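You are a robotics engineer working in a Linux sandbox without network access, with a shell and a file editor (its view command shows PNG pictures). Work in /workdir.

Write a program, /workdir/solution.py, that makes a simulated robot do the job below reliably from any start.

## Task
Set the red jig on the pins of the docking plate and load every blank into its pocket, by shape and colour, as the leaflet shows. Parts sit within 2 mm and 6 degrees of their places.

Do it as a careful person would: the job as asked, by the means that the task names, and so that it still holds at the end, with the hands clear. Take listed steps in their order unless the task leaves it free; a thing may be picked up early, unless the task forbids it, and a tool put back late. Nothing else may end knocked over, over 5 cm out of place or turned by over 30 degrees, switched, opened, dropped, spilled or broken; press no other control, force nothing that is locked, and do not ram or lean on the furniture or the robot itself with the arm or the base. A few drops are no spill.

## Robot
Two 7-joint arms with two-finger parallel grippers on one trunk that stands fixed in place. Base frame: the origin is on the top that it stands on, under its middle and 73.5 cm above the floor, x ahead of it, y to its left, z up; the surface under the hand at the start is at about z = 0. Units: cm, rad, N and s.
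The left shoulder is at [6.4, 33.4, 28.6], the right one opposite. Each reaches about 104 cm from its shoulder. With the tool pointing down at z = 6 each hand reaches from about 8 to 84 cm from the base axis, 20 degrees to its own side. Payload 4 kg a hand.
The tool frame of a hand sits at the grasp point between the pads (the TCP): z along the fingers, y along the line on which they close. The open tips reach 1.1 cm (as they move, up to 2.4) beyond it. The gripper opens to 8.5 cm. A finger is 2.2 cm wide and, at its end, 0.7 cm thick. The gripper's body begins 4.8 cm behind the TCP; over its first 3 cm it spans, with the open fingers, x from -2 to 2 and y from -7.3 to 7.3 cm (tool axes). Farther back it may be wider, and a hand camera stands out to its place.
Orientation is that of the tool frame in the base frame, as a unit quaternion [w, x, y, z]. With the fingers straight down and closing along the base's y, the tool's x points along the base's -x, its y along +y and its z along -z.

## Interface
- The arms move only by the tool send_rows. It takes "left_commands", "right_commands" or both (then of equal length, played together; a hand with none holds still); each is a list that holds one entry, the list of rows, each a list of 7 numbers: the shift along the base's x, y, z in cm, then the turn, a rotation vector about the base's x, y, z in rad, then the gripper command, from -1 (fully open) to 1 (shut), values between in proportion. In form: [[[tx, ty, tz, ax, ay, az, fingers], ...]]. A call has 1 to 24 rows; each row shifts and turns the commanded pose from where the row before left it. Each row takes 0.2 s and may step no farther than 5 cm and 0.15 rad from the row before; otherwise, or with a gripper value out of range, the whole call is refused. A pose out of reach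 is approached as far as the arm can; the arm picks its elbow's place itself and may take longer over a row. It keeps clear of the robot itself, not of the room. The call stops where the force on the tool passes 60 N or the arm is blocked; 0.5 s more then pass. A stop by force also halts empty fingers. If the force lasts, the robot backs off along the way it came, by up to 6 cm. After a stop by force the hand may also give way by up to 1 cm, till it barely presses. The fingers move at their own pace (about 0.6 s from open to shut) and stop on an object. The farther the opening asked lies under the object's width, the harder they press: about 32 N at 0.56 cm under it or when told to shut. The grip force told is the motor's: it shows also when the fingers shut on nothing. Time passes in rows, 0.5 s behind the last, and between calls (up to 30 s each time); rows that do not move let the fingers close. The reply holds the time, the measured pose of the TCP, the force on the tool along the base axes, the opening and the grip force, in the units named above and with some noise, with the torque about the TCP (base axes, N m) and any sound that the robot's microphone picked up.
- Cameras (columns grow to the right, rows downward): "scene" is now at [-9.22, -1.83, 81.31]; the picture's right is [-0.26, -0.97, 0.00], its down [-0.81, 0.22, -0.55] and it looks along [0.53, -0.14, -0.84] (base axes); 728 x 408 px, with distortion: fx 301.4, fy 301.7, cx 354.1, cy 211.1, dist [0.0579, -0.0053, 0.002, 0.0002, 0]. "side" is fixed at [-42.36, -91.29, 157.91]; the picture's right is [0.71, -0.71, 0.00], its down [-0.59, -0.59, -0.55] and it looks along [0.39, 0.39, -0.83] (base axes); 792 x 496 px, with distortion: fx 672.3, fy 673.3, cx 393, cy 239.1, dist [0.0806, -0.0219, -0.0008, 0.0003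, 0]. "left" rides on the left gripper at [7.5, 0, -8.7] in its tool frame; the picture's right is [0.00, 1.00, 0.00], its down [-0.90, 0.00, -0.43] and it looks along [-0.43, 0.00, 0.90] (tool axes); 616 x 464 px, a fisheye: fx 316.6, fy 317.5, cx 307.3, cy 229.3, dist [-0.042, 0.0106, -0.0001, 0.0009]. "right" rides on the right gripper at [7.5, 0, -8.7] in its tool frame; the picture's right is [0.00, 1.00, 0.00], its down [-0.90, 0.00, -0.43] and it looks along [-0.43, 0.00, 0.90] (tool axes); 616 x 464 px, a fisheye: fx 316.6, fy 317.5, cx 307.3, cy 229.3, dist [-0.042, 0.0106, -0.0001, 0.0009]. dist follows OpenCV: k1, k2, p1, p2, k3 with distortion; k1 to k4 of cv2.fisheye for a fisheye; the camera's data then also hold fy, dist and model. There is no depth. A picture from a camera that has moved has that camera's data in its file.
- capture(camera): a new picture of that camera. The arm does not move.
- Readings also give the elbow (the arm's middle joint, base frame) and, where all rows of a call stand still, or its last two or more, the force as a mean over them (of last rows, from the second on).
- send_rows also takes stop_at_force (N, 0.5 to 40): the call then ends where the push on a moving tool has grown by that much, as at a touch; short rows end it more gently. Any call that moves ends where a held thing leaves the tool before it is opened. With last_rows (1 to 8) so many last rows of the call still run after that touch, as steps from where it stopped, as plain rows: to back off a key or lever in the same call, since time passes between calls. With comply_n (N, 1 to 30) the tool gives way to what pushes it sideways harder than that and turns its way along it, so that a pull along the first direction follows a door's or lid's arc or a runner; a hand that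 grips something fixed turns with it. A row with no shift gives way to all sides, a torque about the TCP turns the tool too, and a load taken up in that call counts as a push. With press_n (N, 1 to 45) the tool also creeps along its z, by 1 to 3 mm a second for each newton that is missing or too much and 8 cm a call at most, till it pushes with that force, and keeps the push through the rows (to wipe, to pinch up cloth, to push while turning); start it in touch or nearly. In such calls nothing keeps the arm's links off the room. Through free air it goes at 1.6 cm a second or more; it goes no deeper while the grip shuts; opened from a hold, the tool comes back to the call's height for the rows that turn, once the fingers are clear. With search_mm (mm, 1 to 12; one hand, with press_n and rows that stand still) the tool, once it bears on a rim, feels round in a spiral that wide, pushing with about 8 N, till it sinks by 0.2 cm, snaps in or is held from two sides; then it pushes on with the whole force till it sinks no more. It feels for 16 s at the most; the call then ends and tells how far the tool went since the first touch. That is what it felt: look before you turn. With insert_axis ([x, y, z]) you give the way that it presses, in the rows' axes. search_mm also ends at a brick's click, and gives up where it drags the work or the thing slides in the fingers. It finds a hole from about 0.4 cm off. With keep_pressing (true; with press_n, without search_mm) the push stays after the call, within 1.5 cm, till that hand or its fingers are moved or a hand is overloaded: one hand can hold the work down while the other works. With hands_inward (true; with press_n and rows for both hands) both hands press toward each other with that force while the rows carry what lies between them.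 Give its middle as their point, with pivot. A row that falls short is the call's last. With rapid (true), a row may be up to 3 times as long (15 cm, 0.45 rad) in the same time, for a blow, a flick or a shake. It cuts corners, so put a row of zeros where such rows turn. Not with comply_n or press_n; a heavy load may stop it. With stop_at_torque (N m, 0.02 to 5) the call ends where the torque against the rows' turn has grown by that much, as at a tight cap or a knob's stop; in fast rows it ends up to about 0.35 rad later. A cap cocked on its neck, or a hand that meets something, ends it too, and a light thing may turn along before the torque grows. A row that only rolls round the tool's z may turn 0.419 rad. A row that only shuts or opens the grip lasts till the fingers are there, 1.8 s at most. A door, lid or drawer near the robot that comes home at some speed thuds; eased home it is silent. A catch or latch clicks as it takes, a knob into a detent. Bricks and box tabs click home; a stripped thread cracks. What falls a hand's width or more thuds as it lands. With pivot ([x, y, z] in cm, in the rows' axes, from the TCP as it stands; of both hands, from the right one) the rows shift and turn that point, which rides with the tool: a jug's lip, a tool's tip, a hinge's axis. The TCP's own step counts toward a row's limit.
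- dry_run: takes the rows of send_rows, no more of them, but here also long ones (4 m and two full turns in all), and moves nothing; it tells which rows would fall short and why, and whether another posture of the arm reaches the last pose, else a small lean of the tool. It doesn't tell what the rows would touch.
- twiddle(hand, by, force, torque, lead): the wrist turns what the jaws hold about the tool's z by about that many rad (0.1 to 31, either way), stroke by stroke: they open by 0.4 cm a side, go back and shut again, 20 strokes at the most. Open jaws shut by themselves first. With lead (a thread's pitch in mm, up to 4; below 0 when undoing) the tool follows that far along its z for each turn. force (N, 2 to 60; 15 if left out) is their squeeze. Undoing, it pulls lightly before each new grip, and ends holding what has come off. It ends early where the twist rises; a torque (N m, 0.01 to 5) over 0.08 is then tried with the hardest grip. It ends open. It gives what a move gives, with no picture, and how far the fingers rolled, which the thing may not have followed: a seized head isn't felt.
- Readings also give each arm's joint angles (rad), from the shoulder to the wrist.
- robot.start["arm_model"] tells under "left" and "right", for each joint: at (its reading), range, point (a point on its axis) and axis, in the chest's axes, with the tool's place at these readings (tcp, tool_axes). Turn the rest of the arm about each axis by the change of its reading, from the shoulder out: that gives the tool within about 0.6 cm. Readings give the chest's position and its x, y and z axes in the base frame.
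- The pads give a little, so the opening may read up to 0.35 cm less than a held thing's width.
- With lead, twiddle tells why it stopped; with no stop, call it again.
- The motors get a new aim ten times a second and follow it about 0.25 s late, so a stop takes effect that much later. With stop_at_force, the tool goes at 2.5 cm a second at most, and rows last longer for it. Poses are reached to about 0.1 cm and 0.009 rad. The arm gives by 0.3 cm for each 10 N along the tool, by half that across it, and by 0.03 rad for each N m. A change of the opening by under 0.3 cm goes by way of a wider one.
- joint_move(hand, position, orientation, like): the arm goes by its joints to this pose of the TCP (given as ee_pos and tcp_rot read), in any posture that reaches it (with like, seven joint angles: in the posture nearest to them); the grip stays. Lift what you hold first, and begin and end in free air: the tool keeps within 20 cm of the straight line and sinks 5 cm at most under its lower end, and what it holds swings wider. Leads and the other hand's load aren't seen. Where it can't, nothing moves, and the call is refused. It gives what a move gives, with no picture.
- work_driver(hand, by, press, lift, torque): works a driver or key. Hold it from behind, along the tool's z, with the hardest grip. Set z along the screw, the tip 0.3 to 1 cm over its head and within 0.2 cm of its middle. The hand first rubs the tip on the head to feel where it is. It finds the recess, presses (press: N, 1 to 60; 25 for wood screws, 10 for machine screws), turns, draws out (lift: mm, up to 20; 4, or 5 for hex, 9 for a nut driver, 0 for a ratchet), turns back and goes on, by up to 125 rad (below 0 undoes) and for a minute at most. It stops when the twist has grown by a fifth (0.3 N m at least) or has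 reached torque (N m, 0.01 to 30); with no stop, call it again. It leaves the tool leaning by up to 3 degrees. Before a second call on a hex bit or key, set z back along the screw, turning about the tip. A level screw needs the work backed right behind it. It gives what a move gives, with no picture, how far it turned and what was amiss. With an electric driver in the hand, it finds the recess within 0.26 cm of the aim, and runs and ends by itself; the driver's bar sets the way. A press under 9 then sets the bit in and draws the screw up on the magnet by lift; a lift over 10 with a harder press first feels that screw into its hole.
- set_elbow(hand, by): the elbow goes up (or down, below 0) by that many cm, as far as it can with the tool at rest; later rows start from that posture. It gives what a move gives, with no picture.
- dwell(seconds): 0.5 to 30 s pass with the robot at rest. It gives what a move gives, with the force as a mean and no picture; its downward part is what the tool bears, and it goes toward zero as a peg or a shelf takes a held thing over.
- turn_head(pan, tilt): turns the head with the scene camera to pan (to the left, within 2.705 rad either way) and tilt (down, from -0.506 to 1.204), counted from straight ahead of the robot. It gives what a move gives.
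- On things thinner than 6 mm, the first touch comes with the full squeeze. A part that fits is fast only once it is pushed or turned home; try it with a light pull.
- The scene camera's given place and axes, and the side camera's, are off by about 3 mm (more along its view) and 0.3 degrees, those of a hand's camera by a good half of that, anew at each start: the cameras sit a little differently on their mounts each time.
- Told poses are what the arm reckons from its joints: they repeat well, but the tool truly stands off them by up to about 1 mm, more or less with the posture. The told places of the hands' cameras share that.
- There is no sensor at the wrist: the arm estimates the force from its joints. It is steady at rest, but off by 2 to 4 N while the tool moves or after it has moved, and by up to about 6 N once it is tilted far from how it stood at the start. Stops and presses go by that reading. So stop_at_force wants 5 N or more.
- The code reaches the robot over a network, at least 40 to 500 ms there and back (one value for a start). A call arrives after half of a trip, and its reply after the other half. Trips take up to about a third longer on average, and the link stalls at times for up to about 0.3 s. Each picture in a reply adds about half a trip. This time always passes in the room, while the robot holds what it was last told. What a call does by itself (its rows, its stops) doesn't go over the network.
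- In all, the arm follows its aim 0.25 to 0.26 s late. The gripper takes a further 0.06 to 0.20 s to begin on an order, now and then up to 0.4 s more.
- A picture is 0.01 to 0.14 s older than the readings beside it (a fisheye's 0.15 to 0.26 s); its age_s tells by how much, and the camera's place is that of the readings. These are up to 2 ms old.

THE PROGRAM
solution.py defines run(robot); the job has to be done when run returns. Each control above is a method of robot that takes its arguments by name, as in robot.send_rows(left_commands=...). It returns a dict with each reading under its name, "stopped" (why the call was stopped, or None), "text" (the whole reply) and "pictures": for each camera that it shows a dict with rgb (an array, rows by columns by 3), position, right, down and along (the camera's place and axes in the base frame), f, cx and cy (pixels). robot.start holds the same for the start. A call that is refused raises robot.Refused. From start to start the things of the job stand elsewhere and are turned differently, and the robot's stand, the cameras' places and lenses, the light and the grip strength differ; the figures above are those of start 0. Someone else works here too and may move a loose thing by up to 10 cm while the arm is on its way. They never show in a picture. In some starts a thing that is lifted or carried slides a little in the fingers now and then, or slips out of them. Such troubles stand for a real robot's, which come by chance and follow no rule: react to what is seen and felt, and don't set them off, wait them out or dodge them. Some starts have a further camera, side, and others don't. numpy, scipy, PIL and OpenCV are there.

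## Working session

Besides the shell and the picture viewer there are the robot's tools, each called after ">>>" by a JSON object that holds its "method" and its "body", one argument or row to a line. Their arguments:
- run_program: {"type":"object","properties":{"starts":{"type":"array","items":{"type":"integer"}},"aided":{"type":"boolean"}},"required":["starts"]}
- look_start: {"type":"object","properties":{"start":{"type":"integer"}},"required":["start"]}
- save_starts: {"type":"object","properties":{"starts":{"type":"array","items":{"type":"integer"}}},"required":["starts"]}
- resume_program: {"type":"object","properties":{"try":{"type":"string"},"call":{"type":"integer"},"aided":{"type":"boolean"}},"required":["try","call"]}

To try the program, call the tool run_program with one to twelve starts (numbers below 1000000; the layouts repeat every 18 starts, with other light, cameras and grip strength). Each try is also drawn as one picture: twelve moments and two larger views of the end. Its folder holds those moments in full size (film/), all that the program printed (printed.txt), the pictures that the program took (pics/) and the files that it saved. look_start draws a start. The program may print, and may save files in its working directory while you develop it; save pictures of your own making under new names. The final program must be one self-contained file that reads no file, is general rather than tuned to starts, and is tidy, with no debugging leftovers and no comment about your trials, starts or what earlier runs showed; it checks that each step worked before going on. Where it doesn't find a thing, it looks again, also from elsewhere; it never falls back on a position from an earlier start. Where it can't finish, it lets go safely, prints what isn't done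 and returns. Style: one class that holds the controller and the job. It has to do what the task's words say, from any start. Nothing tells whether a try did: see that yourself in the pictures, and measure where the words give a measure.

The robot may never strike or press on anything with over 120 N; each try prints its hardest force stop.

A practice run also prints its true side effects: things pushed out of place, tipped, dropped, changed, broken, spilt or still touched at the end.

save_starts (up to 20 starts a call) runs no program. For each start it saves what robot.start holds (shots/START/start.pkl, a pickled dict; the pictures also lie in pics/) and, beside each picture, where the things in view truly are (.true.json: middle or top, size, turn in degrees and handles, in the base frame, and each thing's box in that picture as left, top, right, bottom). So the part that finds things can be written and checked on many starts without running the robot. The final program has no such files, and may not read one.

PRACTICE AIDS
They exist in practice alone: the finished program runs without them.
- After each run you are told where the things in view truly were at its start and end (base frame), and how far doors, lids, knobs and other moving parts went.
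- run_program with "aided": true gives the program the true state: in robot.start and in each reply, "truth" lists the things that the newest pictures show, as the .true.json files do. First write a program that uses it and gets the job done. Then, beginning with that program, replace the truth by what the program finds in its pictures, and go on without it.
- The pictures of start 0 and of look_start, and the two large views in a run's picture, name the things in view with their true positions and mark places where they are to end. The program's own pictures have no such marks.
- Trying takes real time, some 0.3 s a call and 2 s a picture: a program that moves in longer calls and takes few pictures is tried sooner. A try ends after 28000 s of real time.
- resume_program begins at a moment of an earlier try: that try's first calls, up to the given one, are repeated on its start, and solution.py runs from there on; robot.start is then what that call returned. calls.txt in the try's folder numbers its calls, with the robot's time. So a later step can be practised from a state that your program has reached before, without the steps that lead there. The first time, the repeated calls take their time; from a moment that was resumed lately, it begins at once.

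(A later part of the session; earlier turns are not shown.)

```bash
cd /workdir; cat src/a_model.py src/b_geom.py
```

```text
"""Set the red jig on the docking plate's pins and load the blanks as the leaflet shows.

Lengths are in cm and angles in rad, in the base frame. A pose is (x, y, z, yaw, roll, pitch).
A thing's pose is that of the middle of its top face. A hand's pose is that of the point between
its fingertips, with z up the fingers, y along their closing line and the camera on the -x side.
"""
from functools import lru_cache
from itertools import islice, product
from types import SimpleNamespace

import cv2
import numpy as np
from scipy.spatial.transform import Rotation

PI = np.pi


def regular(corners, radius):
    angles = np.arange(corners) * 2 * PI / corners
    return radius * np.column_stack([np.cos(angles), np.sin(angles)])


def rectangle(half_x, half_y):
    return np.array([(-half_x, -half_y), (half_x, -half_y), (half_x, half_y), (-half_x, half_y)])


# Shapes: the outline, how often it repeats in a full turn, the bevel at its foot, the sides that it
# can stand on as (the way they face, how far out), and the grips as (turn, width, x, cost).
NAME = SimpleNamespace(
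    outline=np.array([(-1.9, -1.3), (1.9, -1.3), (1.9, 0.4), (1.0, 1.3), (-1.9, 1.3)]), repeats=1, bevel=0.0,
    sides=[(PI / 2, 1.3), (-PI / 2, 1.3), (0, 1.9), (PI, 1.9)],
    grips=[(0, 2.6, 0, 0), (PI, 2.6, 0, 0), (PI / 2, 3.8, 0, 1.5), (-PI / 2, 3.8, 0, 1.5)])
HEXAGON = SimpleNamespace(
    outline=regular(6, 1.6), repeats=6, bevel=0.09, sides=[(PI / 2, 1.39)],
    grips=[(k * PI / 3, 2.8, 0, 0) for k in range(6)] + [(PI / 2, 3.2, 0, 12), (-PI / 2, 3.2, 0, 12)])
ROUND = SimpleNamespace(
    outline=regular(24, 1.405), repeats=24, bevel=0.09, sides=[(0, 1.4)],
    grips=[(k * PI / 6, 2.8, 0, 0) for k in range(12)])
SHIELD = SimpleNamespace(
    outline=np.array([(-1.8, -1.3), (0.1, -1.3), (1.1, -0.8), (1.8, 0), (1.1, 0.8), (0.1, 1.3), (-1.8, 1.3)]),
    repeats=1, bevel=0.02, sides=[(PI / 2, 1.3), (-PI / 2, 1.3), (PI, 1.8)],
    grips=[(0, 2.6, -0.5, 0), (PI, 2.6, -0.5, 0), (PI / 2, 3.6, 0, 8), (-PI / 2, 3.6, 0, 8)])
JIG = SimpleNamespace(outline=rectangle(12.2, 10.5), repeats=1, grips=[(0, 1.8, 0, 0), (PI, 1.8, 0, 0)])
BLANKS = {"white": NAME, "blue": HEXAGON, "yellow": HEXAGON, "gold": ROUND, "black": ROUND, "beech": SHIELD}
SHAPES = {**BLANKS, "jig": JIG}

# The leaflet's loading steps in their order: (colour, x, y, turn) in the jig, FRONT at the lower right.
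POCKETS = [
    ("white", -8.7, 8.2, 0), ("white", -2.9, 8.2, 0), ("white", 2.9, 8.2, PI), ("white", 8.7, 8.2, PI),
    ("blue", -8.7, 3.6, 0), ("yellow", -2.9, 3.6, 0), ("yellow", 2.9, 3.6, 0), ("blue", 8.7, 3.6, 0),
    ("gold", -8.7, -3.6, 0), ("black", -2.9, -3.6, 0), ("gold", 2.9, -3.6, 0), ("black", 8.7, -3.6, 0),
    ("beech", -8.78, -8.2, PI), ("beech", -2.82, -8.2, 0), ("beech", 2.98, -8.2, 0),
]
BLANK_HEIGHT, JIG_HEIGHT, POCKET_DEPTH, POCKET_RIM = 1.4, 1.0, 0.6, 0.165
HANDLE, HANDLE_HEIGHT = rectangle(4.0, 0.9), 2.4
PLATE, PLATE_HEIGHT = rectangle(14.0, 12.0), 0.8
PINS, PIN_HEIGHT = (-11.0, 11.0), 1.5
RESTING_HEIGHTS = (1.4, 2.2, 2.6, 3.2, 4.0)  # a blank's top on: table, plate, pocket, jig, seated blank
BENCH_FRONT, BENCH_BACK, BENCH_SIDE = 47.0, 39.5, 62.0  # the free bench top, from the plate's middle
SHEET_HALF_WIDTH, SHEET_LENGTH, SHEET_SLOPE, SHEET_FOOT = 21.0, 29.7, PI / 3, 0.8
SHEET_PICTURES = [(-5, 19.3), (5, 18.8), (15, 18.9), (-15, 6.0), (-5, 5.9), (5, 7.1), (15, 6.5)]

SHOULDERS = {"left": np.array([6.4, 33.4, 28.6]), "right": np.array([6.4, -33.4, 28.6])}
UPPER_ARM, FOREARM = 42.1, 31.4
STAND = [  # the arms' feet, and the mast's foot, neck, bracket and pole: outline, middle of the top, depth
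    (regular(12, 5.7), (6, 33, 36), 36), (regular(12, 5.7), (6, -33, 36), 36), (regular(12, 5.5), (0, 0, 4.5), 4.5),
    (rectangle(3.6, 3.6), (0, 0, 9), 9), (rectangle(10.1, 2.6), (-3, 0, 11), 3.5), (rectangle(7, 2), (-4.5, 0, 99), 90)]
TIP, WRIST, FULL_OPENING = 2.37, 33.4, 8.5  # the TCP and the wrist from the fingertips

TILTS = (0.0, 0.17, -0.17, 0.35, -0.35, 0.52, -0.52, 0.78, -0.78)
LIFT = 2.2  # how high things are carried
STANDOFF, JIG_STANDOFF = 4.4, 11.0  # how far back a hand looks before it grips
GRIP_PLAY, RELEASE_PLAY = 1.2, 0.7  # how much wider than a thing the fingers open
BLANK_GRIP_LEVELS = ((-0.7, 0.0), (-0.45, 2.0), (-1.05, 0.5))  # fingertips from the top face, and cost
JIG_GRIP_LEVELS = ((0.45, 0.0),)
LIKELY, SURE = 0.54, 0.67  # scores of a blank's match
ATTEMPTS, LOOKS, SURVEYS = 8, 10, 20  # for one thing: grips, and close looks and wide looks before a grip


# ---------------------------------------------------------------- geometry

def wrap(angle, period=2 * PI):
    return (angle + period / 2) % period - period / 2


def pose_of(x, y, z, yaw=0.0, roll=0.0, pitch=0.0):
    return np.array([x, y, z, yaw, roll, pitch], float)


def raised(pose, height):
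    return pose + pose_of(0, 0, height)


def axes_of(pose):
    """The axes (columns) of one pose or of many."""
    return Rotation.from_euler("ZXY", pose[..., 3:]).as_matrix()


def pose_from(place, axes):
    return np.concatenate([place, Rotation.from_matrix(axes).as_euler("ZXY")], axis=-1)


def combined(outer, inner):
    """Poses that are given in the frame of another pose, in the frame round that one."""
    axes = axes_of(outer)
    return pose_from(outer[..., :3] + (axes @ inner[..., :3, None])[..., 0], axes @ axes_of(inner))


def inverse(pose):
    return pose_from(-pose[:3] @ axes_of(pose), axes_of(pose).T)


def apart(first, second):
    """The distance and the angle between two poses."""
    turn = Rotation.from_matrix(axes_of(first).T @ axes_of(second))
    return np.linalg.norm(first[:3] - second[:3]), turn.magnitude()


def placed(points, pose):
    """Points of a thing (rows of x, y and perhaps z) in the base frame, at one pose or at many."""
    points = np.atleast_2d(np.asarray(points, float))
    return points @ axes_of(pose)[..., :points.shape[-1]].swapaxes(-1, -2) + pose[..., None, :3]


def seen_from(pose, points):
    """Base frame points in the level frame of a thing."""
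    cos, sin = np.cos(pose[3]), np.sin(pose[3])
    return (np.asarray(points)[..., :3] - pose[:3]) @ np.array([[cos, -sin, 0], [sin, cos, 0], [0, 0, 1]])


def resting(pose, heights, tolerance):
    """A measured pose set level at one of these heights, if it is close to that."""
    height = min(heights, key=lambda height: abs(height - pose[2]))
    flat = abs(height - pose[2]) < tolerance and np.hypot(*pose[4:]) < 0.12
    return pose_of(*pose[:2], height, pose[3]) if flat else pose


def pocket_pose(index, jig):
    """The pose of a blank that sits in its pocket."""
    _, x, y, turn = POCKETS[index]
    return combined(jig, pose_of(x, y, BLANK_HEIGHT - POCKET_DEPTH, turn))


def between(path, stride, twist):
    """Poses along a path, from its first one on, at most a stride and a twist apart."""
    poses = [path[0]]
    for start, end in zip(path, path[1:]):
        turn = np.linalg.norm((end - start)[3:])
        count = int(max(np.linalg.norm((end - start)[:3]) / stride, turn / twist)) + 1
        poses += list(np.linspace(start, end, count + 1)[1:])
    return np.array(poses)


def outline(polygon, step, z=0.0, grow=0.0, face=1):
    """Points along a polygon's sides, as rows of x, y, z, the outward normal's x, y and the face.

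    The face is 1 where they border a thing's top, -1 at its foot and 0 in between.
    """
    rows = []
    for start, end in zip(polygon, np.roll(polygon, -1, axis=0)):
        length = np.linalg.norm(end - start)
        along = (end - start) / length
        normal = np.array([along[1], -along[0]])
        count = max(1, round(length / step))
        for share in (np.arange(count) + 0.5) / count:
            rows.append([*(start + share * length * along + grow * normal), z, *normal, face])
    return np.array(rows)


def prism(polygon, top, bottom):
    return np.array([(x, y, z) for x, y in polygon for z in (top, bottom)])


def polygon_gap(polygon, points):
    """How far points lie outside a convex polygon; below zero inside."""
    sides = np.roll(polygon, -1, axis=0) - polygon
    normals = sides[:, ::-1] * [1, -1] / np.linalg.norm(sides, axis=1, keepdims=True)
    return (points[..., :2] @ normals.T - (polygon * normals).sum(axis=1)).max(axis=-1)


def solid(polygon, pose, depth=99.0, floor=False):
    """An upright prism under a pose; a floor may be approached more closely from above."""
    return SimpleNamespace(polygon=polygon, pose=pose, depth=depth, weight=4 if floor else 1)


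def solid_gap(body, points):
    """How far points lie from a solid; only right up to 1 cm."""
    gaps, low = np.ones(points.shape[:-1]), points[..., 2] < body.pose[2] + 1
    local = seen_from(body.pose, points[low])
    gaps[low] = np.max([polygon_gap(body.polygon, local), body.weight * local[:, 2], -body.depth - local[:, 2]], axis=0)
    return gaps


def blank_edges(shape, step=0.2):
    foot = outline(shape.outline, 1.5 * step, shape.bevel - BLANK_HEIGHT, face=-1)
    return np.vstack([outline(shape.outline, step), foot])


@lru_cache
def jig_edges(step):
    """The borders of the jig's red face, with normals that point into the red."""
    parts = [outline(JIG.outline, step) * [1, 1, 1, -1, -1, 1]]
    for colour, x, y, turn in POCKETS:
        rim = outline(SHAPES[colour].outline, 0.1, grow=POCKET_RIM)
        rim = rim[np.linspace(0, len(rim), round(11 / step), endpoint=False).astype(int)]
        parts.append(rim * np.where([1, 1, 0, 1, 1, 0], np.cos(turn), 1) + [x, y, 0, 0, 0, 0])
    return np.vstack(parts)


@lru_cache
def skin_of(kind):
    """Points on the underside and the rim of a thing."""
    if kind != "jig":
        return outline(SHAPES[kind].outline, 0.8, -BLANK_HEIGHT)[:, :3]
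    return np.array(list(product(np.linspace(-12.2, 12.2, 17), np.linspace(-10.5, 10.5, 15), [-JIG_HEIGHT])))


def body_of(kind, pose):
    """The corners of what stands out of a thing: a whole blank, or the jig's handle."""
    if kind == "jig":
        return placed(prism(HANDLE, HANDLE_HEIGHT, 0.0), pose)
    return placed(prism(SHAPES[kind].outline, 0.0, -BLANK_HEIGHT), pose)


def solid_of(thing):
    """The upright prism round a blank or the jig's handle."""
    corners = body_of(thing.kind, thing.pose)
    return solid(cv2.convexHull(np.float32(corners[:, :2].round(2)))[:, 0], pose_of(0, 0, corners[:, 2].max()))


def sheet_points(across, up):
    """Points on the leaflet's face, from the table under the middle of its foot."""
    across, up = np.broadcast_arrays(across, up)
    return np.stack([across, up * np.cos(SHEET_SLOPE), SHEET_FOOT + up * np.sin(SHEET_SLOPE)], axis=-1)


def sheet_gap(leaflet, points):
    """How far points lie from the leaflet and the room under it."""
    x, y, z = np.moveaxis(seen_from(leaflet, points), -1, 0)
    _, back, top = sheet_points(0.0, SHEET_LENGTH)
    before = np.maximum((z - SHEET_FOOT) * np.cos(SHEET_SLOPE) - y * np.sin(SHEET_SLOPE), -y)
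    return np.max([np.abs(x) - SHEET_HALF_WIDTH, before, y - back, z - top], axis=0)


def tip_rise(opening):
    """How far the fingertips draw back as the fingers open."""
    return 0.027 * max(opening - 1.5, 0) ** 2 - 0.03


def finger_sections(opening, play=0.0):
    """Cross-sections of one finger and its links in the hand's frame, from the tip up."""
    tip, inner = tip_rise(opening), (opening + play) / 2
    sections = [(tip, 1.1, inner, inner + 0.75), (tip + 0.65, 1.1, inner, inner + 0.75),
                (tip + 0.7, 1.1, inner, inner + 1.4), (tip + 3.9, 1.1, inner, inner + 1.45),
                (tip + 4.6, 1.4, inner, inner + 3.1), (7.2, 2.0, 0.0, max(5.8, inner + 3.1)), (9.7, 2.0, 0.0, 7.0)]
    return np.array([[(x, y, z) for x in (-half, 0, half) for y in (near, far)]
                     for z, half, near, far in sections])


@lru_cache
def hand_points(opening, play=0.0):
    """Points on the skin of the fingers, the hand, its cameras and the wrist, in the hand's frame."""
    sections = finger_sections(opening, play)
    finger = np.vstack([sections, (sections[2:-1] + sections[3:]) / 2]).reshape(-1, 3)
    body = [(x, y, z) for x, y in regular(8, 4.0) for z in (11.4, 14.4, 18.4, 23.4, 28.4, WRIST)]
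    for xs, half_width, zs in (((-6.2, -8.0, -9.7), 1.6, (10.4, 13.9)), ((5.9,), 1.7, (10.4, 14.4)),
                               ((-4.5, -7.6), 4.4, (16.4, 18.9))):
        body += list(product(xs, (-half_width, 0, half_width), zs))
    return np.vstack([finger, finger * [1, -1, 1], body])


def play_for(kind):
    return 2 * GRIP_PLAY if kind == "jig" else GRIP_PLAY


def tilt_cost(tilt):
    """A hand works best upright, and sees least when its camera is on the low side."""
    return 6 * np.abs(tilt) + 3 * np.maximum(-tilt, 0)


@lru_cache
def grips_of(kind):
    """All grips on a thing: the hand's poses in its frame, widths, costs, and which are alike by symmetry."""
    shape, holds, widths, costs, styles = SHAPES[kind], [], [], [], []
    levels = JIG_GRIP_LEVELS if kind == "jig" else BLANK_GRIP_LEVELS
    for (turn, width, x, cost), tilt, (level, extra) in product(shape.grips, TILTS, levels):
        back = (0.3 if level < -1 else 0.75) * np.sin(2 * tilt)
        height = level + 1.1 * abs(np.sin(tilt)) - tip_rise(width)
        holds.append(pose_of(x - back * np.cos(turn), -back * np.sin(turn), height, turn, 0, tilt))
        widths.append(width)
        costs.append(cost + extra + tilt_cost(tilt))
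        styles.append((tilt, level, width, turn if shape.repeats == 1 else 0))
    alike = (np.array(styles)[:, None] == np.array(styles)).all(axis=2)
    return np.array(holds), widths, np.array(costs), alike


def arm_state(hand, poses):
    """For hand poses, with the elbow up: the last joint's roll, the upper arm's lean, and the slack to the limits."""
    axes = axes_of(poses)
    reach = poses[..., :3] + WRIST * axes[..., 2] - SHOULDERS[hand]
    length, way = np.linalg.norm(reach, axis=-1), np.arctan2(reach[..., 1], reach[..., 0])
    spread = (length ** 2 + FOREARM ** 2 - UPPER_ARM ** 2) / (2 * length * FOREARM)
    slope = np.arcsin(reach[..., 2] / length) - np.arccos(np.clip(spread, -1, 1))
    forearm = np.stack([np.cos(slope) * np.cos(way), np.cos(slope) * np.sin(way), np.sin(slope)], axis=-1)
    upper = reach - FOREARM * forearm
    lean = np.arctan2(upper[..., 0] * np.cos(way) + upper[..., 1] * np.sin(way), upper[..., 2])
    x, y, z = np.moveaxis((forearm[..., None, :] @ axes)[..., 0, :], -1, 0)
    roll = np.arctan2(y, -x)
    slack = [(2.85 - np.abs(way)) / 0.4, (length - 24.8) / 4, (70.5 - length) / 6, (lean - 0.08) / 0.2,
             (1.95 - np.arccos(-z)) / 0.3, (2.9 - np.abs(roll)) / 0.4]
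    return SimpleNamespace(roll=roll, lean=lean, slack=np.min(slack, axis=0))


def strain(hand, *poses):
    """The cost of how close an arm comes to its limits at these poses; endless beyond them."""
    slack = np.min([arm_state(hand, pose).slack for pose in poses], axis=0)
    return np.where(slack < 0, np.inf, 2 * np.maximum(1 - slack, 0))


def paths_between(start, goal):
    """Paths between two poses, turning either way, at several heights and with detours; the shortest first."""
    detours = [(0, 0, 0.5, 0.5), (0, 0, 0, 1), (0, 0, 1, 0)]
    detours += [(x, y, 0.5, turned) for x, y in [*regular(8, 8), *regular(8, 20)] for turned in (0, 0.5, 1)]
    short, paths = wrap(goal[3] - start[3]), []
    for turn, rise in product((short, short - np.copysign(2 * PI, short)), (None, 0, 2.5, 7, 15, 27)):
        end = np.array([*goal[:3], start[3] + turn, *goal[4:]])
        first, last = start.copy(), end.copy()
        if rise is not None:
            first[2] = last[2] = max(start[2], end[2], min(start[2], end[2]) + rise)
        for x, y, gone, turned in detours:
            via = first + (last - first) * np.repeat([gone, turned], 3) + pose_of(x, y, 0)
            paths.append(np.array([start, first, via, last, end]))
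    legs = np.diff(paths, axis=1)
    lengths = np.maximum(np.linalg.norm(legs[..., :3] * [1, 1, 2], axis=2), 20 * np.linalg.norm(legs[..., 3:], axis=2))
    order = np.argsort(lengths.sum(axis=1).round(3), kind="stable")
    return [paths[index][[0, 1, 3, 4]] if index % len(detours) == 0 else paths[index] for index in order]


def rows_along(poses, opening):
    """Rows of send_rows that lead from the first of these hand poses through the others."""
    axes = axes_of(poses)
    shifts = np.diff(poses[:, :3] + TIP * axes[..., 2], axis=0)
    turns = Rotation.from_matrix(axes[1:] @ axes[:-1].swapaxes(1, 2)).as_rotvec()
    return np.column_stack([shifts, turns, np.full(len(turns), 1 - 2 * opening / FULL_OPENING)]).tolist()
```

```bash
cd /workdir; cat src/c_vision.py
```

```text
# ---------------------------------------------------------------- pictures

def make_view(picture):
    left, _, right = np.linalg.svd(np.array([picture["right"], picture["down"], picture["along"]]))
    rgb = np.asarray(picture["rgb"], np.float32)
    view = SimpleNamespace(
        rgb=rgb, place=np.array(picture["position"], float), axes=left @ right,
        focus=np.array([picture["f"], picture.get("fy", picture["f"])]),
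        centre=np.array([picture["cx"], picture["cy"]]), dist=picture.get("dist", np.zeros(5)),
        fisheye=picture.get("model") == "fisheye", free=np.zeros(rgb.shape[:2], np.uint8))
    view.free[3:-3, 3:-3] = 1
    if view.fisheye:
        rows, columns = np.indices(view.free.shape)
        view.free[np.hypot(columns - view.centre[0], rows - view.centre[1]) > 0.99 * view.focus[0]] = 0
    return view


def changed(view, **fields):
    return SimpleNamespace(**{**vars(view), **fields})


def remounted(view, mount):
    """The view of a camera that is shifted and turned a little on its mount."""
    return changed(view, place=view.place + mount[:3] @ view.axes,
                   axes=Rotation.from_rotvec(mount[3:]).as_matrix().T @ view.axes)


def project(view, points):
    local = (np.asarray(points) - view.place) @ view.axes.T
    k = view.dist
    if view.fisheye:
        radius = np.hypot(local[..., 0], local[..., 1]) + 1e-9
        angle = np.arctan2(radius, local[..., 2])
        bent = angle * np.polyval([k[3], k[2], k[1], k[0], 1], np.minimum(angle, 1.5) ** 2)
        return local[..., :2] * (bent / radius)[..., None] * view.focus + view.centre
    depth = np.maximum(local[..., 2], 1e-3)
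    x, y = local[..., 0] / depth, local[..., 1] / depth
    square = x * x + y * y
    bend = np.polyval([k[4], k[1], k[0], 1], np.minimum(square, 4))
    return np.stack([x * bend + 2 * k[2] * x * y + k[3] * (square + 2 * x * x),
                     y * bend + 2 * k[3] * x * y + k[2] * (square + 2 * y * y)], -1) * view.focus + view.centre


def sample(image, pixels, how=cv2.INTER_LINEAR):
    grid = np.clip(pixels, -9, 9999).astype(np.float32)
    values = cv2.remap(image, grid.reshape(grid.shape[0], -1, 2), None, how)
    return values.reshape(grid.shape[:-1] + image.shape[2:])


def in_sight(view, points):
    return sample(view.free, project(view, points), cv2.INTER_NEAREST) > 0


def without(view, bodies, margin=2):
    """The view with what convex bodies hide masked out."""
    hidden = np.zeros_like(view.free)
    for body in bodies:
        hull = cv2.convexHull(np.clip(project(view, body), -2000, 2000).round().astype(np.int32))
        cv2.fillConvexPoly(hidden, hull, 1)
    hidden = cv2.dilate(hidden, np.ones((2 * margin + 1, 2 * margin + 1), np.uint8))
    return changed(view, free=view.free * (1 - hidden))


def level_grid(centre, half, step):
    count = int(np.ceil(half / step))
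    x, y = np.meshgrid(*2 * [np.arange(-count, count + 1) * step])
    return np.stack([x, y, 0 * x], axis=-1) + centre[:3]


def redness(rgb):
    return (rgb[..., 0] - np.maximum(rgb[..., 1], rgb[..., 2])) / (rgb[..., 0] + 20)


def edge_maps(view, grid, bins):
    """How sharp an edge crosses each point of a level grid (0 to 1), for each way it may face."""
    pixels = project(view, grid)
    free = sample(view.free, pixels, cv2.INTER_NEAREST)
    patch = cv2.GaussianBlur(sample(view.rgb, pixels), (0, 0), 0.7)
    dy, dx = np.gradient(patch, axis=(0, 1))
    xx, xy, yy = (dx * dx).sum(axis=2), (dx * dy).sum(axis=2), (dy * dy).sum(axis=2)
    maps = np.empty((bins,) + free.shape, np.float32)
    for index in range(bins):
        cos, sin = float(np.cos(index * PI / bins)), float(np.sin(index * PI / bins))
        square = np.maximum(cos * cos * xx + 2 * cos * sin * xy + sin * sin * yy, 0)
        across, along = np.sqrt(square), np.sqrt(np.maximum(xx + yy - square, 0))
        shift = np.array([round(3 * sin), round(3 * cos)])
        beside = np.minimum(np.roll(across, shift, (0, 1)), np.roll(across, -shift, (0, 1)))
        sharp = np.maximum(across - 0.7 * beside - 1.2 * along, 0)
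        maps[index] = free * sharp / (sharp + 5)
    return maps


def broad_edge_maps(view, centre, half, step):
    """Edge maps round a centre with the edges broadened, for a coarse search."""
    maps = edge_maps(view, level_grid(centre, half, step), 12)
    return np.array([cv2.dilate(layer, np.ones((2, 2), np.uint8)) for layer in maps])


def facing_edges(view, edges, pose, grow=0.0, silhouette=False):
    """Points on a thing's edges, the ways that these run, and which of them the camera sees (or sees outlined)."""
    axes = axes_of(pose)
    normals = edges[:, 3:5] @ axes[:, :2].T
    points = edges[:, :3] @ axes.T + pose[:3] + grow * normals * (edges[:, 2:3] >= 0)
    towards = (view.place - points) / np.linalg.norm(view.place - points, axis=1, keepdims=True)
    side, face = (towards * normals).sum(axis=1) > 0.12, towards @ axes[:, 2] * edges[:, 5] > 0.05
    return points, edges[:, 3:5] @ [axes[:, 1], -axes[:, 0]], side ^ face if silhouette else side | face


def search_edges(view, maps, centre, step, edges, yaws, reach, stance=np.zeros(6)):
    """The pose near a centre at which a thing's edges lie best on the edge maps round it, and its score."""
    bins, middle = len(maps), maps.shape[1] // 2
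    span = np.broadcast_to(np.round(np.asarray(reach) / step).astype(int), 2)
    windows = np.lib.stride_tricks.sliding_window_view(maps, 2 * span[::-1] + 1, axis=(1, 2))
    best = (-1.0, None)
    for yaw in yaws:
        pose = pose_of(*centre[:3], yaw) + stance
        points, runs, seen = facing_edges(view, edges, pose)
        rays = points[seen] - view.place
        flat = view.place + rays * (centre[2] - view.place[2]) / rays[:, 2:]
        runs = runs[seen] - rays * runs[seen, 2:] / rays[:, 2:]
        cells = np.round((flat - centre[:3])[:, :2] / step).astype(int) + middle - span
        cells = np.clip(cells, 0, np.array(windows.shape[2:0:-1]) - 1)
        ways = np.round(np.arctan2(runs[:, 0], -runs[:, 1]) * bins / PI).astype(int) % bins
        scores = windows[ways, cells[:, 1], cells[:, 0]].mean(axis=0)
        row, column = np.unravel_index(scores.argmax(), scores.shape)
        if scores[row, column] > best[0]:
            best = (float(scores[row, column]), pose + pose_of(*(np.array([column, row]) - span) * step, 0))
    return best


def edge_offsets(view, pixels, normals, reach, into_red):
    """How far along its normal the nearest clear edge lies from each pixel, and its weight."""
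    steps = np.arange(-reach - 1, reach + 1.01, 0.25)
    line = pixels[:, None] + steps[:, None] * normals[:, None]
    beside = normals[:, None, ::-1] * [-1, 1]
    profile = sum(sample(view.rgb, line + side * beside, cv2.INTER_CUBIC) for side in (-1, 0, 1)) / 3
    slope = (profile[:, 6:] - profile[:, :-6]) / 1.5
    slope = slope[..., 0] - slope[..., 1] if into_red else np.linalg.norm(slope, axis=2)
    steps = steps[4:-4]
    before, here, after = slope[:, :-2], slope[:, 1:-1], slope[:, 2:]
    peaks = np.where((here >= before) & (here > after), here, 0)
    chosen = np.arange(len(pixels)), (peaks / (1 + (steps / reach) ** 2)).argmax(axis=1)
    bend = np.minimum(before[chosen] - 2 * here[chosen] + after[chosen], -1e-6)
    offsets = steps[chosen[1]] + 0.25 * np.clip((before[chosen] - after[chosen]) / (2 * bend), -0.5, 0.5)
    strength = np.maximum(peaks[chosen] - 2, 0)
    return offsets, strength / (strength + 6)


def fit_edges(views, edges, pose, freedom, reaches, into_red=False, silhouette=False, mount_freedom=0.0):
    """Refine a pose, and the camera's mount, till the thing's edges lie on those in the views.

    The freedoms are the expected errors of the first guess; the outline may also look a little
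    too large or small. The result holds the pose, the mount's correction, the count and the share
    of the visible edge points that were met, and how closely they were met (0 to 1).
    """
    spread = np.concatenate([freedom, [0.04], np.broadcast_to(mount_freedom, 6)])
    loose = np.flatnonzero(spread)
    first = np.concatenate([pose, np.zeros(7)])
    state = first.copy()

    def pixels_at(view, values, slide=0.0):
        points, runs, _ = facing_edges(view, edges, values[:6], values[6])
        return project(remounted(view, values[7:]), points + slide * runs)

    for reach in reaches:
        slopes, offsets, weights = [], [], []
        for view in views:
            pixels = pixels_at(view, state)
            normals = (pixels_at(view, state, 0.01) - pixels)[:, ::-1] * [-1, 1]
            normals /= np.linalg.norm(normals, axis=1, keepdims=True) + 1e-12
            seen = facing_edges(view, edges, state[:6], silhouette=silhouette)[2]
            seen &= sample(view.free, pixels, cv2.INTER_NEAREST) > 0
            if seen.any():
                found = edge_offsets(view, pixels[seen], normals[seen], reach, into_red)
                offsets.append(found[0])
                weights.append(found[1])
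                moved = [pixels_at(view, state + 1e-4 * np.eye(13)[index]) for index in loose]
                slopes.append(((np.array(moved) - pixels) * normals).sum(axis=2).T[seen] / 1e-4)
        if not slopes:
            return SimpleNamespace(pose=first[:6], mount=first[7:], count=0, share=0.0, closeness=0.0)
        slopes, offsets, weights = np.vstack(slopes), np.concatenate(offsets), np.concatenate(weights)
        change, prior = np.zeros(len(loose)), spread[loose] ** -2.0
        for _ in range(6):
            robust = weights / (1 + ((offsets - slopes @ change) / max(0.7, reach / 2)) ** 2) ** 2
            change = np.linalg.solve(slopes.T @ (slopes * robust[:, None]) + np.diag(prior),
                                     slopes.T @ (robust * offsets) + prior * (first - state)[loose])
        state[loose] += change
    misses = np.where(weights > 0.25, np.abs(offsets - slopes @ change), np.inf)
    return SimpleNamespace(pose=state[:6], mount=state[7:], count=int((misses < 0.9).sum()),
                           share=float((misses < 0.9).mean()), closeness=float(np.mean(1 / (1 + (misses / 0.6) ** 4))))


def spot_plate(view, centre, reach):
    """The docking plate's rough pose within reach of a centre, and how well it matches."""
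    centre = np.array([*centre[:2], PLATE_HEIGHT])
    maps = broad_edge_maps(view, centre, reach + 19, 0.3)
    return search_edges(view, maps, centre, 0.3, outline(PLATE, 1.0), np.radians(np.arange(-134, -45, 2)), reach)


def spot_jig(view, centre, reach):
    """The jig's rough pose within reach of a centre, and how well it matches."""
    step = float(np.clip(np.linalg.norm(view.place - centre[:3]) / view.focus[0], 0.2, 0.3))
    maps = broad_edge_maps(view, centre, reach + 17, step)
    return search_edges(view, maps, centre, step, jig_edges(0.8), np.radians(np.arange(0, 360, 2)), reach)


def spot_leaflet(view, plate):
    """The leaflet's pose behind the plate, by its red pictures and white margins, and the match."""
    red = [(x + dx, y + dy) for x, y in SHEET_PICTURES for dx in (-2.8, 0, 2.8) for dy in (-2, 0, 2)]
    white = [(x, y) for x in (-20, -10, 0, 10, 20) for y in (1, 3, 6, 9, 12, 16, 19, 22)]
    white += [(x, y) for x in (-15, -5, 5, 15) for y in (0.8, 14.2)]
    around = [(x, -1.2) for x in range(-20, 21, 4)] + [(x, y) for x in (-22.2, 22.2) for y in (1, 4, 7)]
    points = sheet_points(*np.array(red + white + around, float).T)
    tint = np.minimum(redness(view.rgb) - np.median(redness(view.rgb)), 0.25) / 0.25
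    light = view.rgb.min(axis=2) / 255
    best = (-1.0, placed([(0, 22)], plate)[0].tolist()[:2] + [plate[3]])
    for half, step, turns in ((24, 1.0, np.arange(-20, 21, 4)), (1.5, 0.25, np.arange(-3, 3.1, 0.5))):
        x, y, yaw = best[1]
        shifts = level_grid(np.array([x, y, 0]), half, step).reshape(-1, 1, 3)
        for turn in yaw + np.radians(turns):
            pixels = project(view, placed(points, pose_of(0, 0, 0, turn)) + shifts)
            tints, lights = sample(tint, pixels), sample(light, pixels)
            sheet = slice(len(red), len(red) + len(white))
            scores = (tints[:, :len(red)].mean(axis=1) - np.abs(tints[:, sheet]).mean(axis=1)
                      + lights[:, sheet].mean(axis=1) - lights[:, sheet.stop:].mean(axis=1))
            if scores.max() > best[0]:
                best = (float(scores.max()), [*shifts[scores.argmax(), 0, :2], turn])
    return best[0], pose_of(*best[1][:2], 0, best[1][2])
```

```bash
cd /workdir; cat src/d_blanks.py
```

```text
def ring_votes(view, grid, step):
    """How well edges close round each point of a level grid at about a blank's size (0 to 1)."""
    maps, votes = edge_maps(view, grid, 8), []
    size = int(np.ceil(2.3 / step))
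    for index in range(16):
        way = np.array([np.cos(index * PI / 8), np.sin(index * PI / 8)])
        kernel = np.zeros((2 * size + 1, 2 * size + 1), np.uint8)
        for radius, aside in product(np.arange(1.2, 2.05, step / 2), np.arange(-0.4, 0.41, step / 2)):
            column, row = np.round((radius * way + aside * way[::-1] * [-1, 1]) / step).astype(int) + size
            kernel[row, column] = 1
        votes.append(cv2.dilate(maps[index % 8], kernel, borderValue=0))
    return cv2.GaussianBlur(np.mean(votes, axis=0), (0, 0), 0.25 / step)


def peaks_of(grid, values, size, least):
    """The points of a grid whose values are the highest within so many cells, best first."""
    peaks = (values == cv2.dilate(values, np.ones((2 * size + 1, 2 * size + 1), np.uint8))) & (values > least)
    return list(grid[peaks][np.argsort(-values[peaks])])


def blank_spots(view):
    """Places at which a blank may lie on the table, best first."""
    above = view.place[2] - BLANK_HEIGHT
    step = float(np.clip(1.3 * above / view.focus[0], 0.12, 0.25))
    grid = level_grid(np.array([*view.place[:2], BLANK_HEIGHT]), min(1.7 * above + 3, 90), step)
    seen = np.argwhere(in_sight(view, grid[::8, ::8])) * 8
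    if not len(seen):
        return []
    grid = grid[seen[:, 0].min():seen[:, 0].max() + 1, seen[:, 1].min():seen[:, 1].max() + 1]
    return peaks_of(grid, ring_votes(view, grid, step), int(np.ceil(2.3 / step)), 0.25)


def blank_colours(view, polygon, pose):
    """What a blank's top, its whole body and the ground round it look like."""
    inside = np.vstack([outline(polygon, 0.3)[:, :2] * share for share in (0.2, 0.5, 0.8)])
    points, _, seen = facing_edges(view, outline(polygon, 0.2, -0.6, -0.05, face=0), pose)
    top = sample(view.rgb, project(view, placed(inside, pose)))
    body = np.vstack([top, sample(view.rgb, project(view, np.vstack([points[seen], pose[:3]])))])
    ring = pose[:3] + np.column_stack([regular(32, 3.0), np.full(32, -0.8)])
    ground = sample(view.rgb, project(view, ring[in_sight(view, ring) | (np.arange(32) == 0)]))
    return top, body, ground


def colour_doubts(top, body, ground, on_table=True):
    """For each kind of blank, how much the colours speak against it (0 to 1)."""
    def doubt(value, sure, never):
        return float(np.clip((value - sure) / (never - sure), 0, 1))

    tinted = np.ptp(ground, axis=1) > 0.25 * (ground.max(axis=1) + 20)
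    pink = np.log(np.median(top, axis=0) + 15) @ [1, -2, 1]
    other = max(doubt(pink, 0.27, 0.5), doubt(tinted.mean(), 0.25, 0.55) * on_table)
    ground = np.median(ground, axis=0) + 15
    cast = np.clip(ground / ground.mean(), 0.85, 1.15) if tinted.mean() < 0.25 else 1.0
    top, body = (top + 15) / cast, (body + 15) / cast
    warmth = np.log(body[:, :2].mean(axis=1) / body[:, 2])
    warm, cold = np.percentile(warmth, 95), -np.percentile(warmth, 15)
    light = np.log(np.median(top.mean(axis=1)) / ground.mean())
    dark = np.log(np.percentile(body.mean(axis=1), 8) / ground.mean())
    doubts = {
        "white": [doubt(abs(np.median(warmth)), 0.18, 0.4), doubt(light, 0.05, -0.3)],
        "blue": [doubt(cold, 0.3, 0.1)],
        "yellow": [doubt(warm, 0.25, -0.05), doubt(light, -0.1, -0.5)],
        "gold": [doubt(warm, 0.6, 0.2)],
        "black": [doubt(abs(np.median(warmth)), 0.22, 0.45), doubt(dark, -0.7, -0.2)],
        "beech": [doubt(warm, 0.15, -0.15), doubt(np.median(warmth), 0.55, 0.85), doubt(light, -0.2, -0.7)],
    }
    return {kind: max(other, *doubts[kind]) for kind in doubts}


def doubts_in(views, kind, pose):
    """How much the colours in each view speak against a blank of this kind at a pose, on any ground."""
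    colours = [blank_colours(view, SHAPES[kind].outline, pose) for view in views if in_sight(view, [pose[:3]]).all()]
    return [colour_doubts(*seen, on_table=False)[kind] for seen in colours] or [1.0]


def pixel_size(view, point):
    """How much of a level face at a point one pixel covers."""
    return np.linalg.norm(view.place - point) ** 1.5 / (view.place[2] - point[2]) ** 0.5 / view.focus[0]


def turns_of(shape):
    return np.arange(0, 2 * PI / shape.repeats - 1e-6, PI / 30 if shape is not ROUND else PI)


def identify_blank(view, spot, reach=0.7):
    """The blank that best explains the picture at a spot: its kind, pose and score."""
    pixel = pixel_size(view, spot)
    step = float(np.clip(pixel, 0.05, 0.2))
    maps = edge_maps(view, level_grid(spot, reach + 5, step), 18)
    matches = []
    for shape in (NAME, HEXAGON, ROUND, SHIELD):
        edges = blank_edges(shape)
        score, pose = search_edges(view, maps, spot, step, edges, turns_of(shape), reach)
        fit = fit_edges([view], edges, pose, [0.2, 0.2, 0, 0.1 * (shape is not ROUND), 0, 0], (2, 1.5))
        doubts = colour_doubts(*blank_colours(view, shape.outline, fit.pose))
        matches += [SimpleNamespace(kind=kind, pose=fit.pose, pixel=pixel,
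                                    score=(score + fit.closeness - doubts[kind]) / 2)
                    for kind in BLANKS if BLANKS[kind] is shape]
    return max(matches, key=lambda match: match.score)


def fallen_spots(views, near):
    """Places round a point, at any height, at which several views agree that a blank may lie; best first."""
    grids = [level_grid(np.array([*near[:2], height]), 17, 0.15) for height in np.arange(BLANK_HEIGHT, 4.3, 0.4)]
    votes = np.array([np.mean([ring_votes(view, grid, 0.15) for view in views], axis=0) for grid in grids])
    grid = np.take_along_axis(np.array(grids), votes.argmax(axis=0)[None, ..., None], axis=0)[0]
    return peaks_of(grid, votes.max(axis=0), 6, 0.15)


def fallen_fits(views, kind, spot):
    """Fits of a blank near a spot: level, leaning, and standing on its sides."""
    shape, edges = SHAPES[kind], blank_edges(SHAPES[kind])
    maps = [broad_edge_maps(view, spot, 8, 0.1) for view in views]

    def sighted(yaws, reach, stance=np.zeros(6)):
        found = [search_edges(view, seen, spot, 0.1, edges, yaws, reach, stance) for view, seen in zip(views, maps)]
        return max(found, key=lambda pair: pair[0])[1]

    def fitted(pose, turn, lean):
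        return fit_edges(views, edges, pose, [0.3, 0.3, 0.3, turn, lean, lean], (9, 6, 4, 3, 2),
                         silhouette=kind == "black")

    yaw = sighted(turns_of(shape), 1.0)[3]
    for turn, lean in product((0, PI)[:1 + (shape.repeats == 1)], [(0, 0), *regular(6, 0.35)]):
        yield fitted(pose_of(*spot, yaw + turn, *lean), 0.15 * (shape is not ROUND), 0.2 if any(lean) else 0.02)
    for (way, height), ground in product(shape.sides, (0, PLATE_HEIGHT, PLATE_HEIGHT + JIG_HEIGHT)):
        stance = pose_of(0, 0, ground + height - spot[2], 0, -way, PI / 2)
        yield fitted(sighted(np.arange(0, 2 * PI, PI / 15), 2.0, stance), 0.15, 0.02)


def trace_blank(views, kind, near, solids):
    """A blank of a known kind near a place and outside the solids, however it lies; or None."""
    def clear(top, under):
        return all(solid_gap(body, np.array([top[:3] - [0, 0, under]])).item() > 0 for body in solids)

    best = None
    spots = (spot for spot in fallen_spots(views, near)
             if clear(spot, 0.35) and min(doubts_in(views, kind, pose_of(*spot))) < 0.9)
    for fit in (fit for spot in islice(spots, 8) for fit in fallen_fits(views, kind, spot)):
        pose = resting(fit.pose, RESTING_HEIGHTS, 0.25)
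        score = fit.closeness * min(fit.count / 80, 1) - min(doubts_in(views, kind, pose)) / 2
        score -= 0.3 * min(np.hypot(*pose[4:]), 0.3)
        if pose[2] > 1.1 and clear(pose, 0.65) and score > (best.score if best else 0.55):
            best = SimpleNamespace(kind=kind, pose=pose, score=score, pixel=0.0)
    return best


def perched(blank):
    """Whether a loose blank lies otherwise than flat on the table."""
    return blank.pose[2] > BLANK_HEIGHT + 0.2 or axes_of(blank.pose)[2, 2] < 0.5


def fit_held_blank(view, kind, pose, hand):
    """A held blank as it is seen; it may lie a little off along the fingers' width, or have slid down."""
    shape, fits = SHAPES[kind], []
    for shift, slide in product((0, -0.15, 0.15), (0, 0.3, 0.55)):
        guess = raised(pose, -slide) + pose_of(*shift * axes_of(hand)[:, 0])
        freedom = [0.1, 0.1, 0.08 if slide else 0.04, 0.01 * (shape is not ROUND), 0, 0]
        fit = fit_edges([view], blank_edges(shape, 0.1), guess, freedom, (6, 3, 2))
        fits.append((fit.share - 0.2 * (slide > 0) - 0.1 * abs(shift), fit))
    return max(fits, key=lambda pair: pair[0])[1]
```

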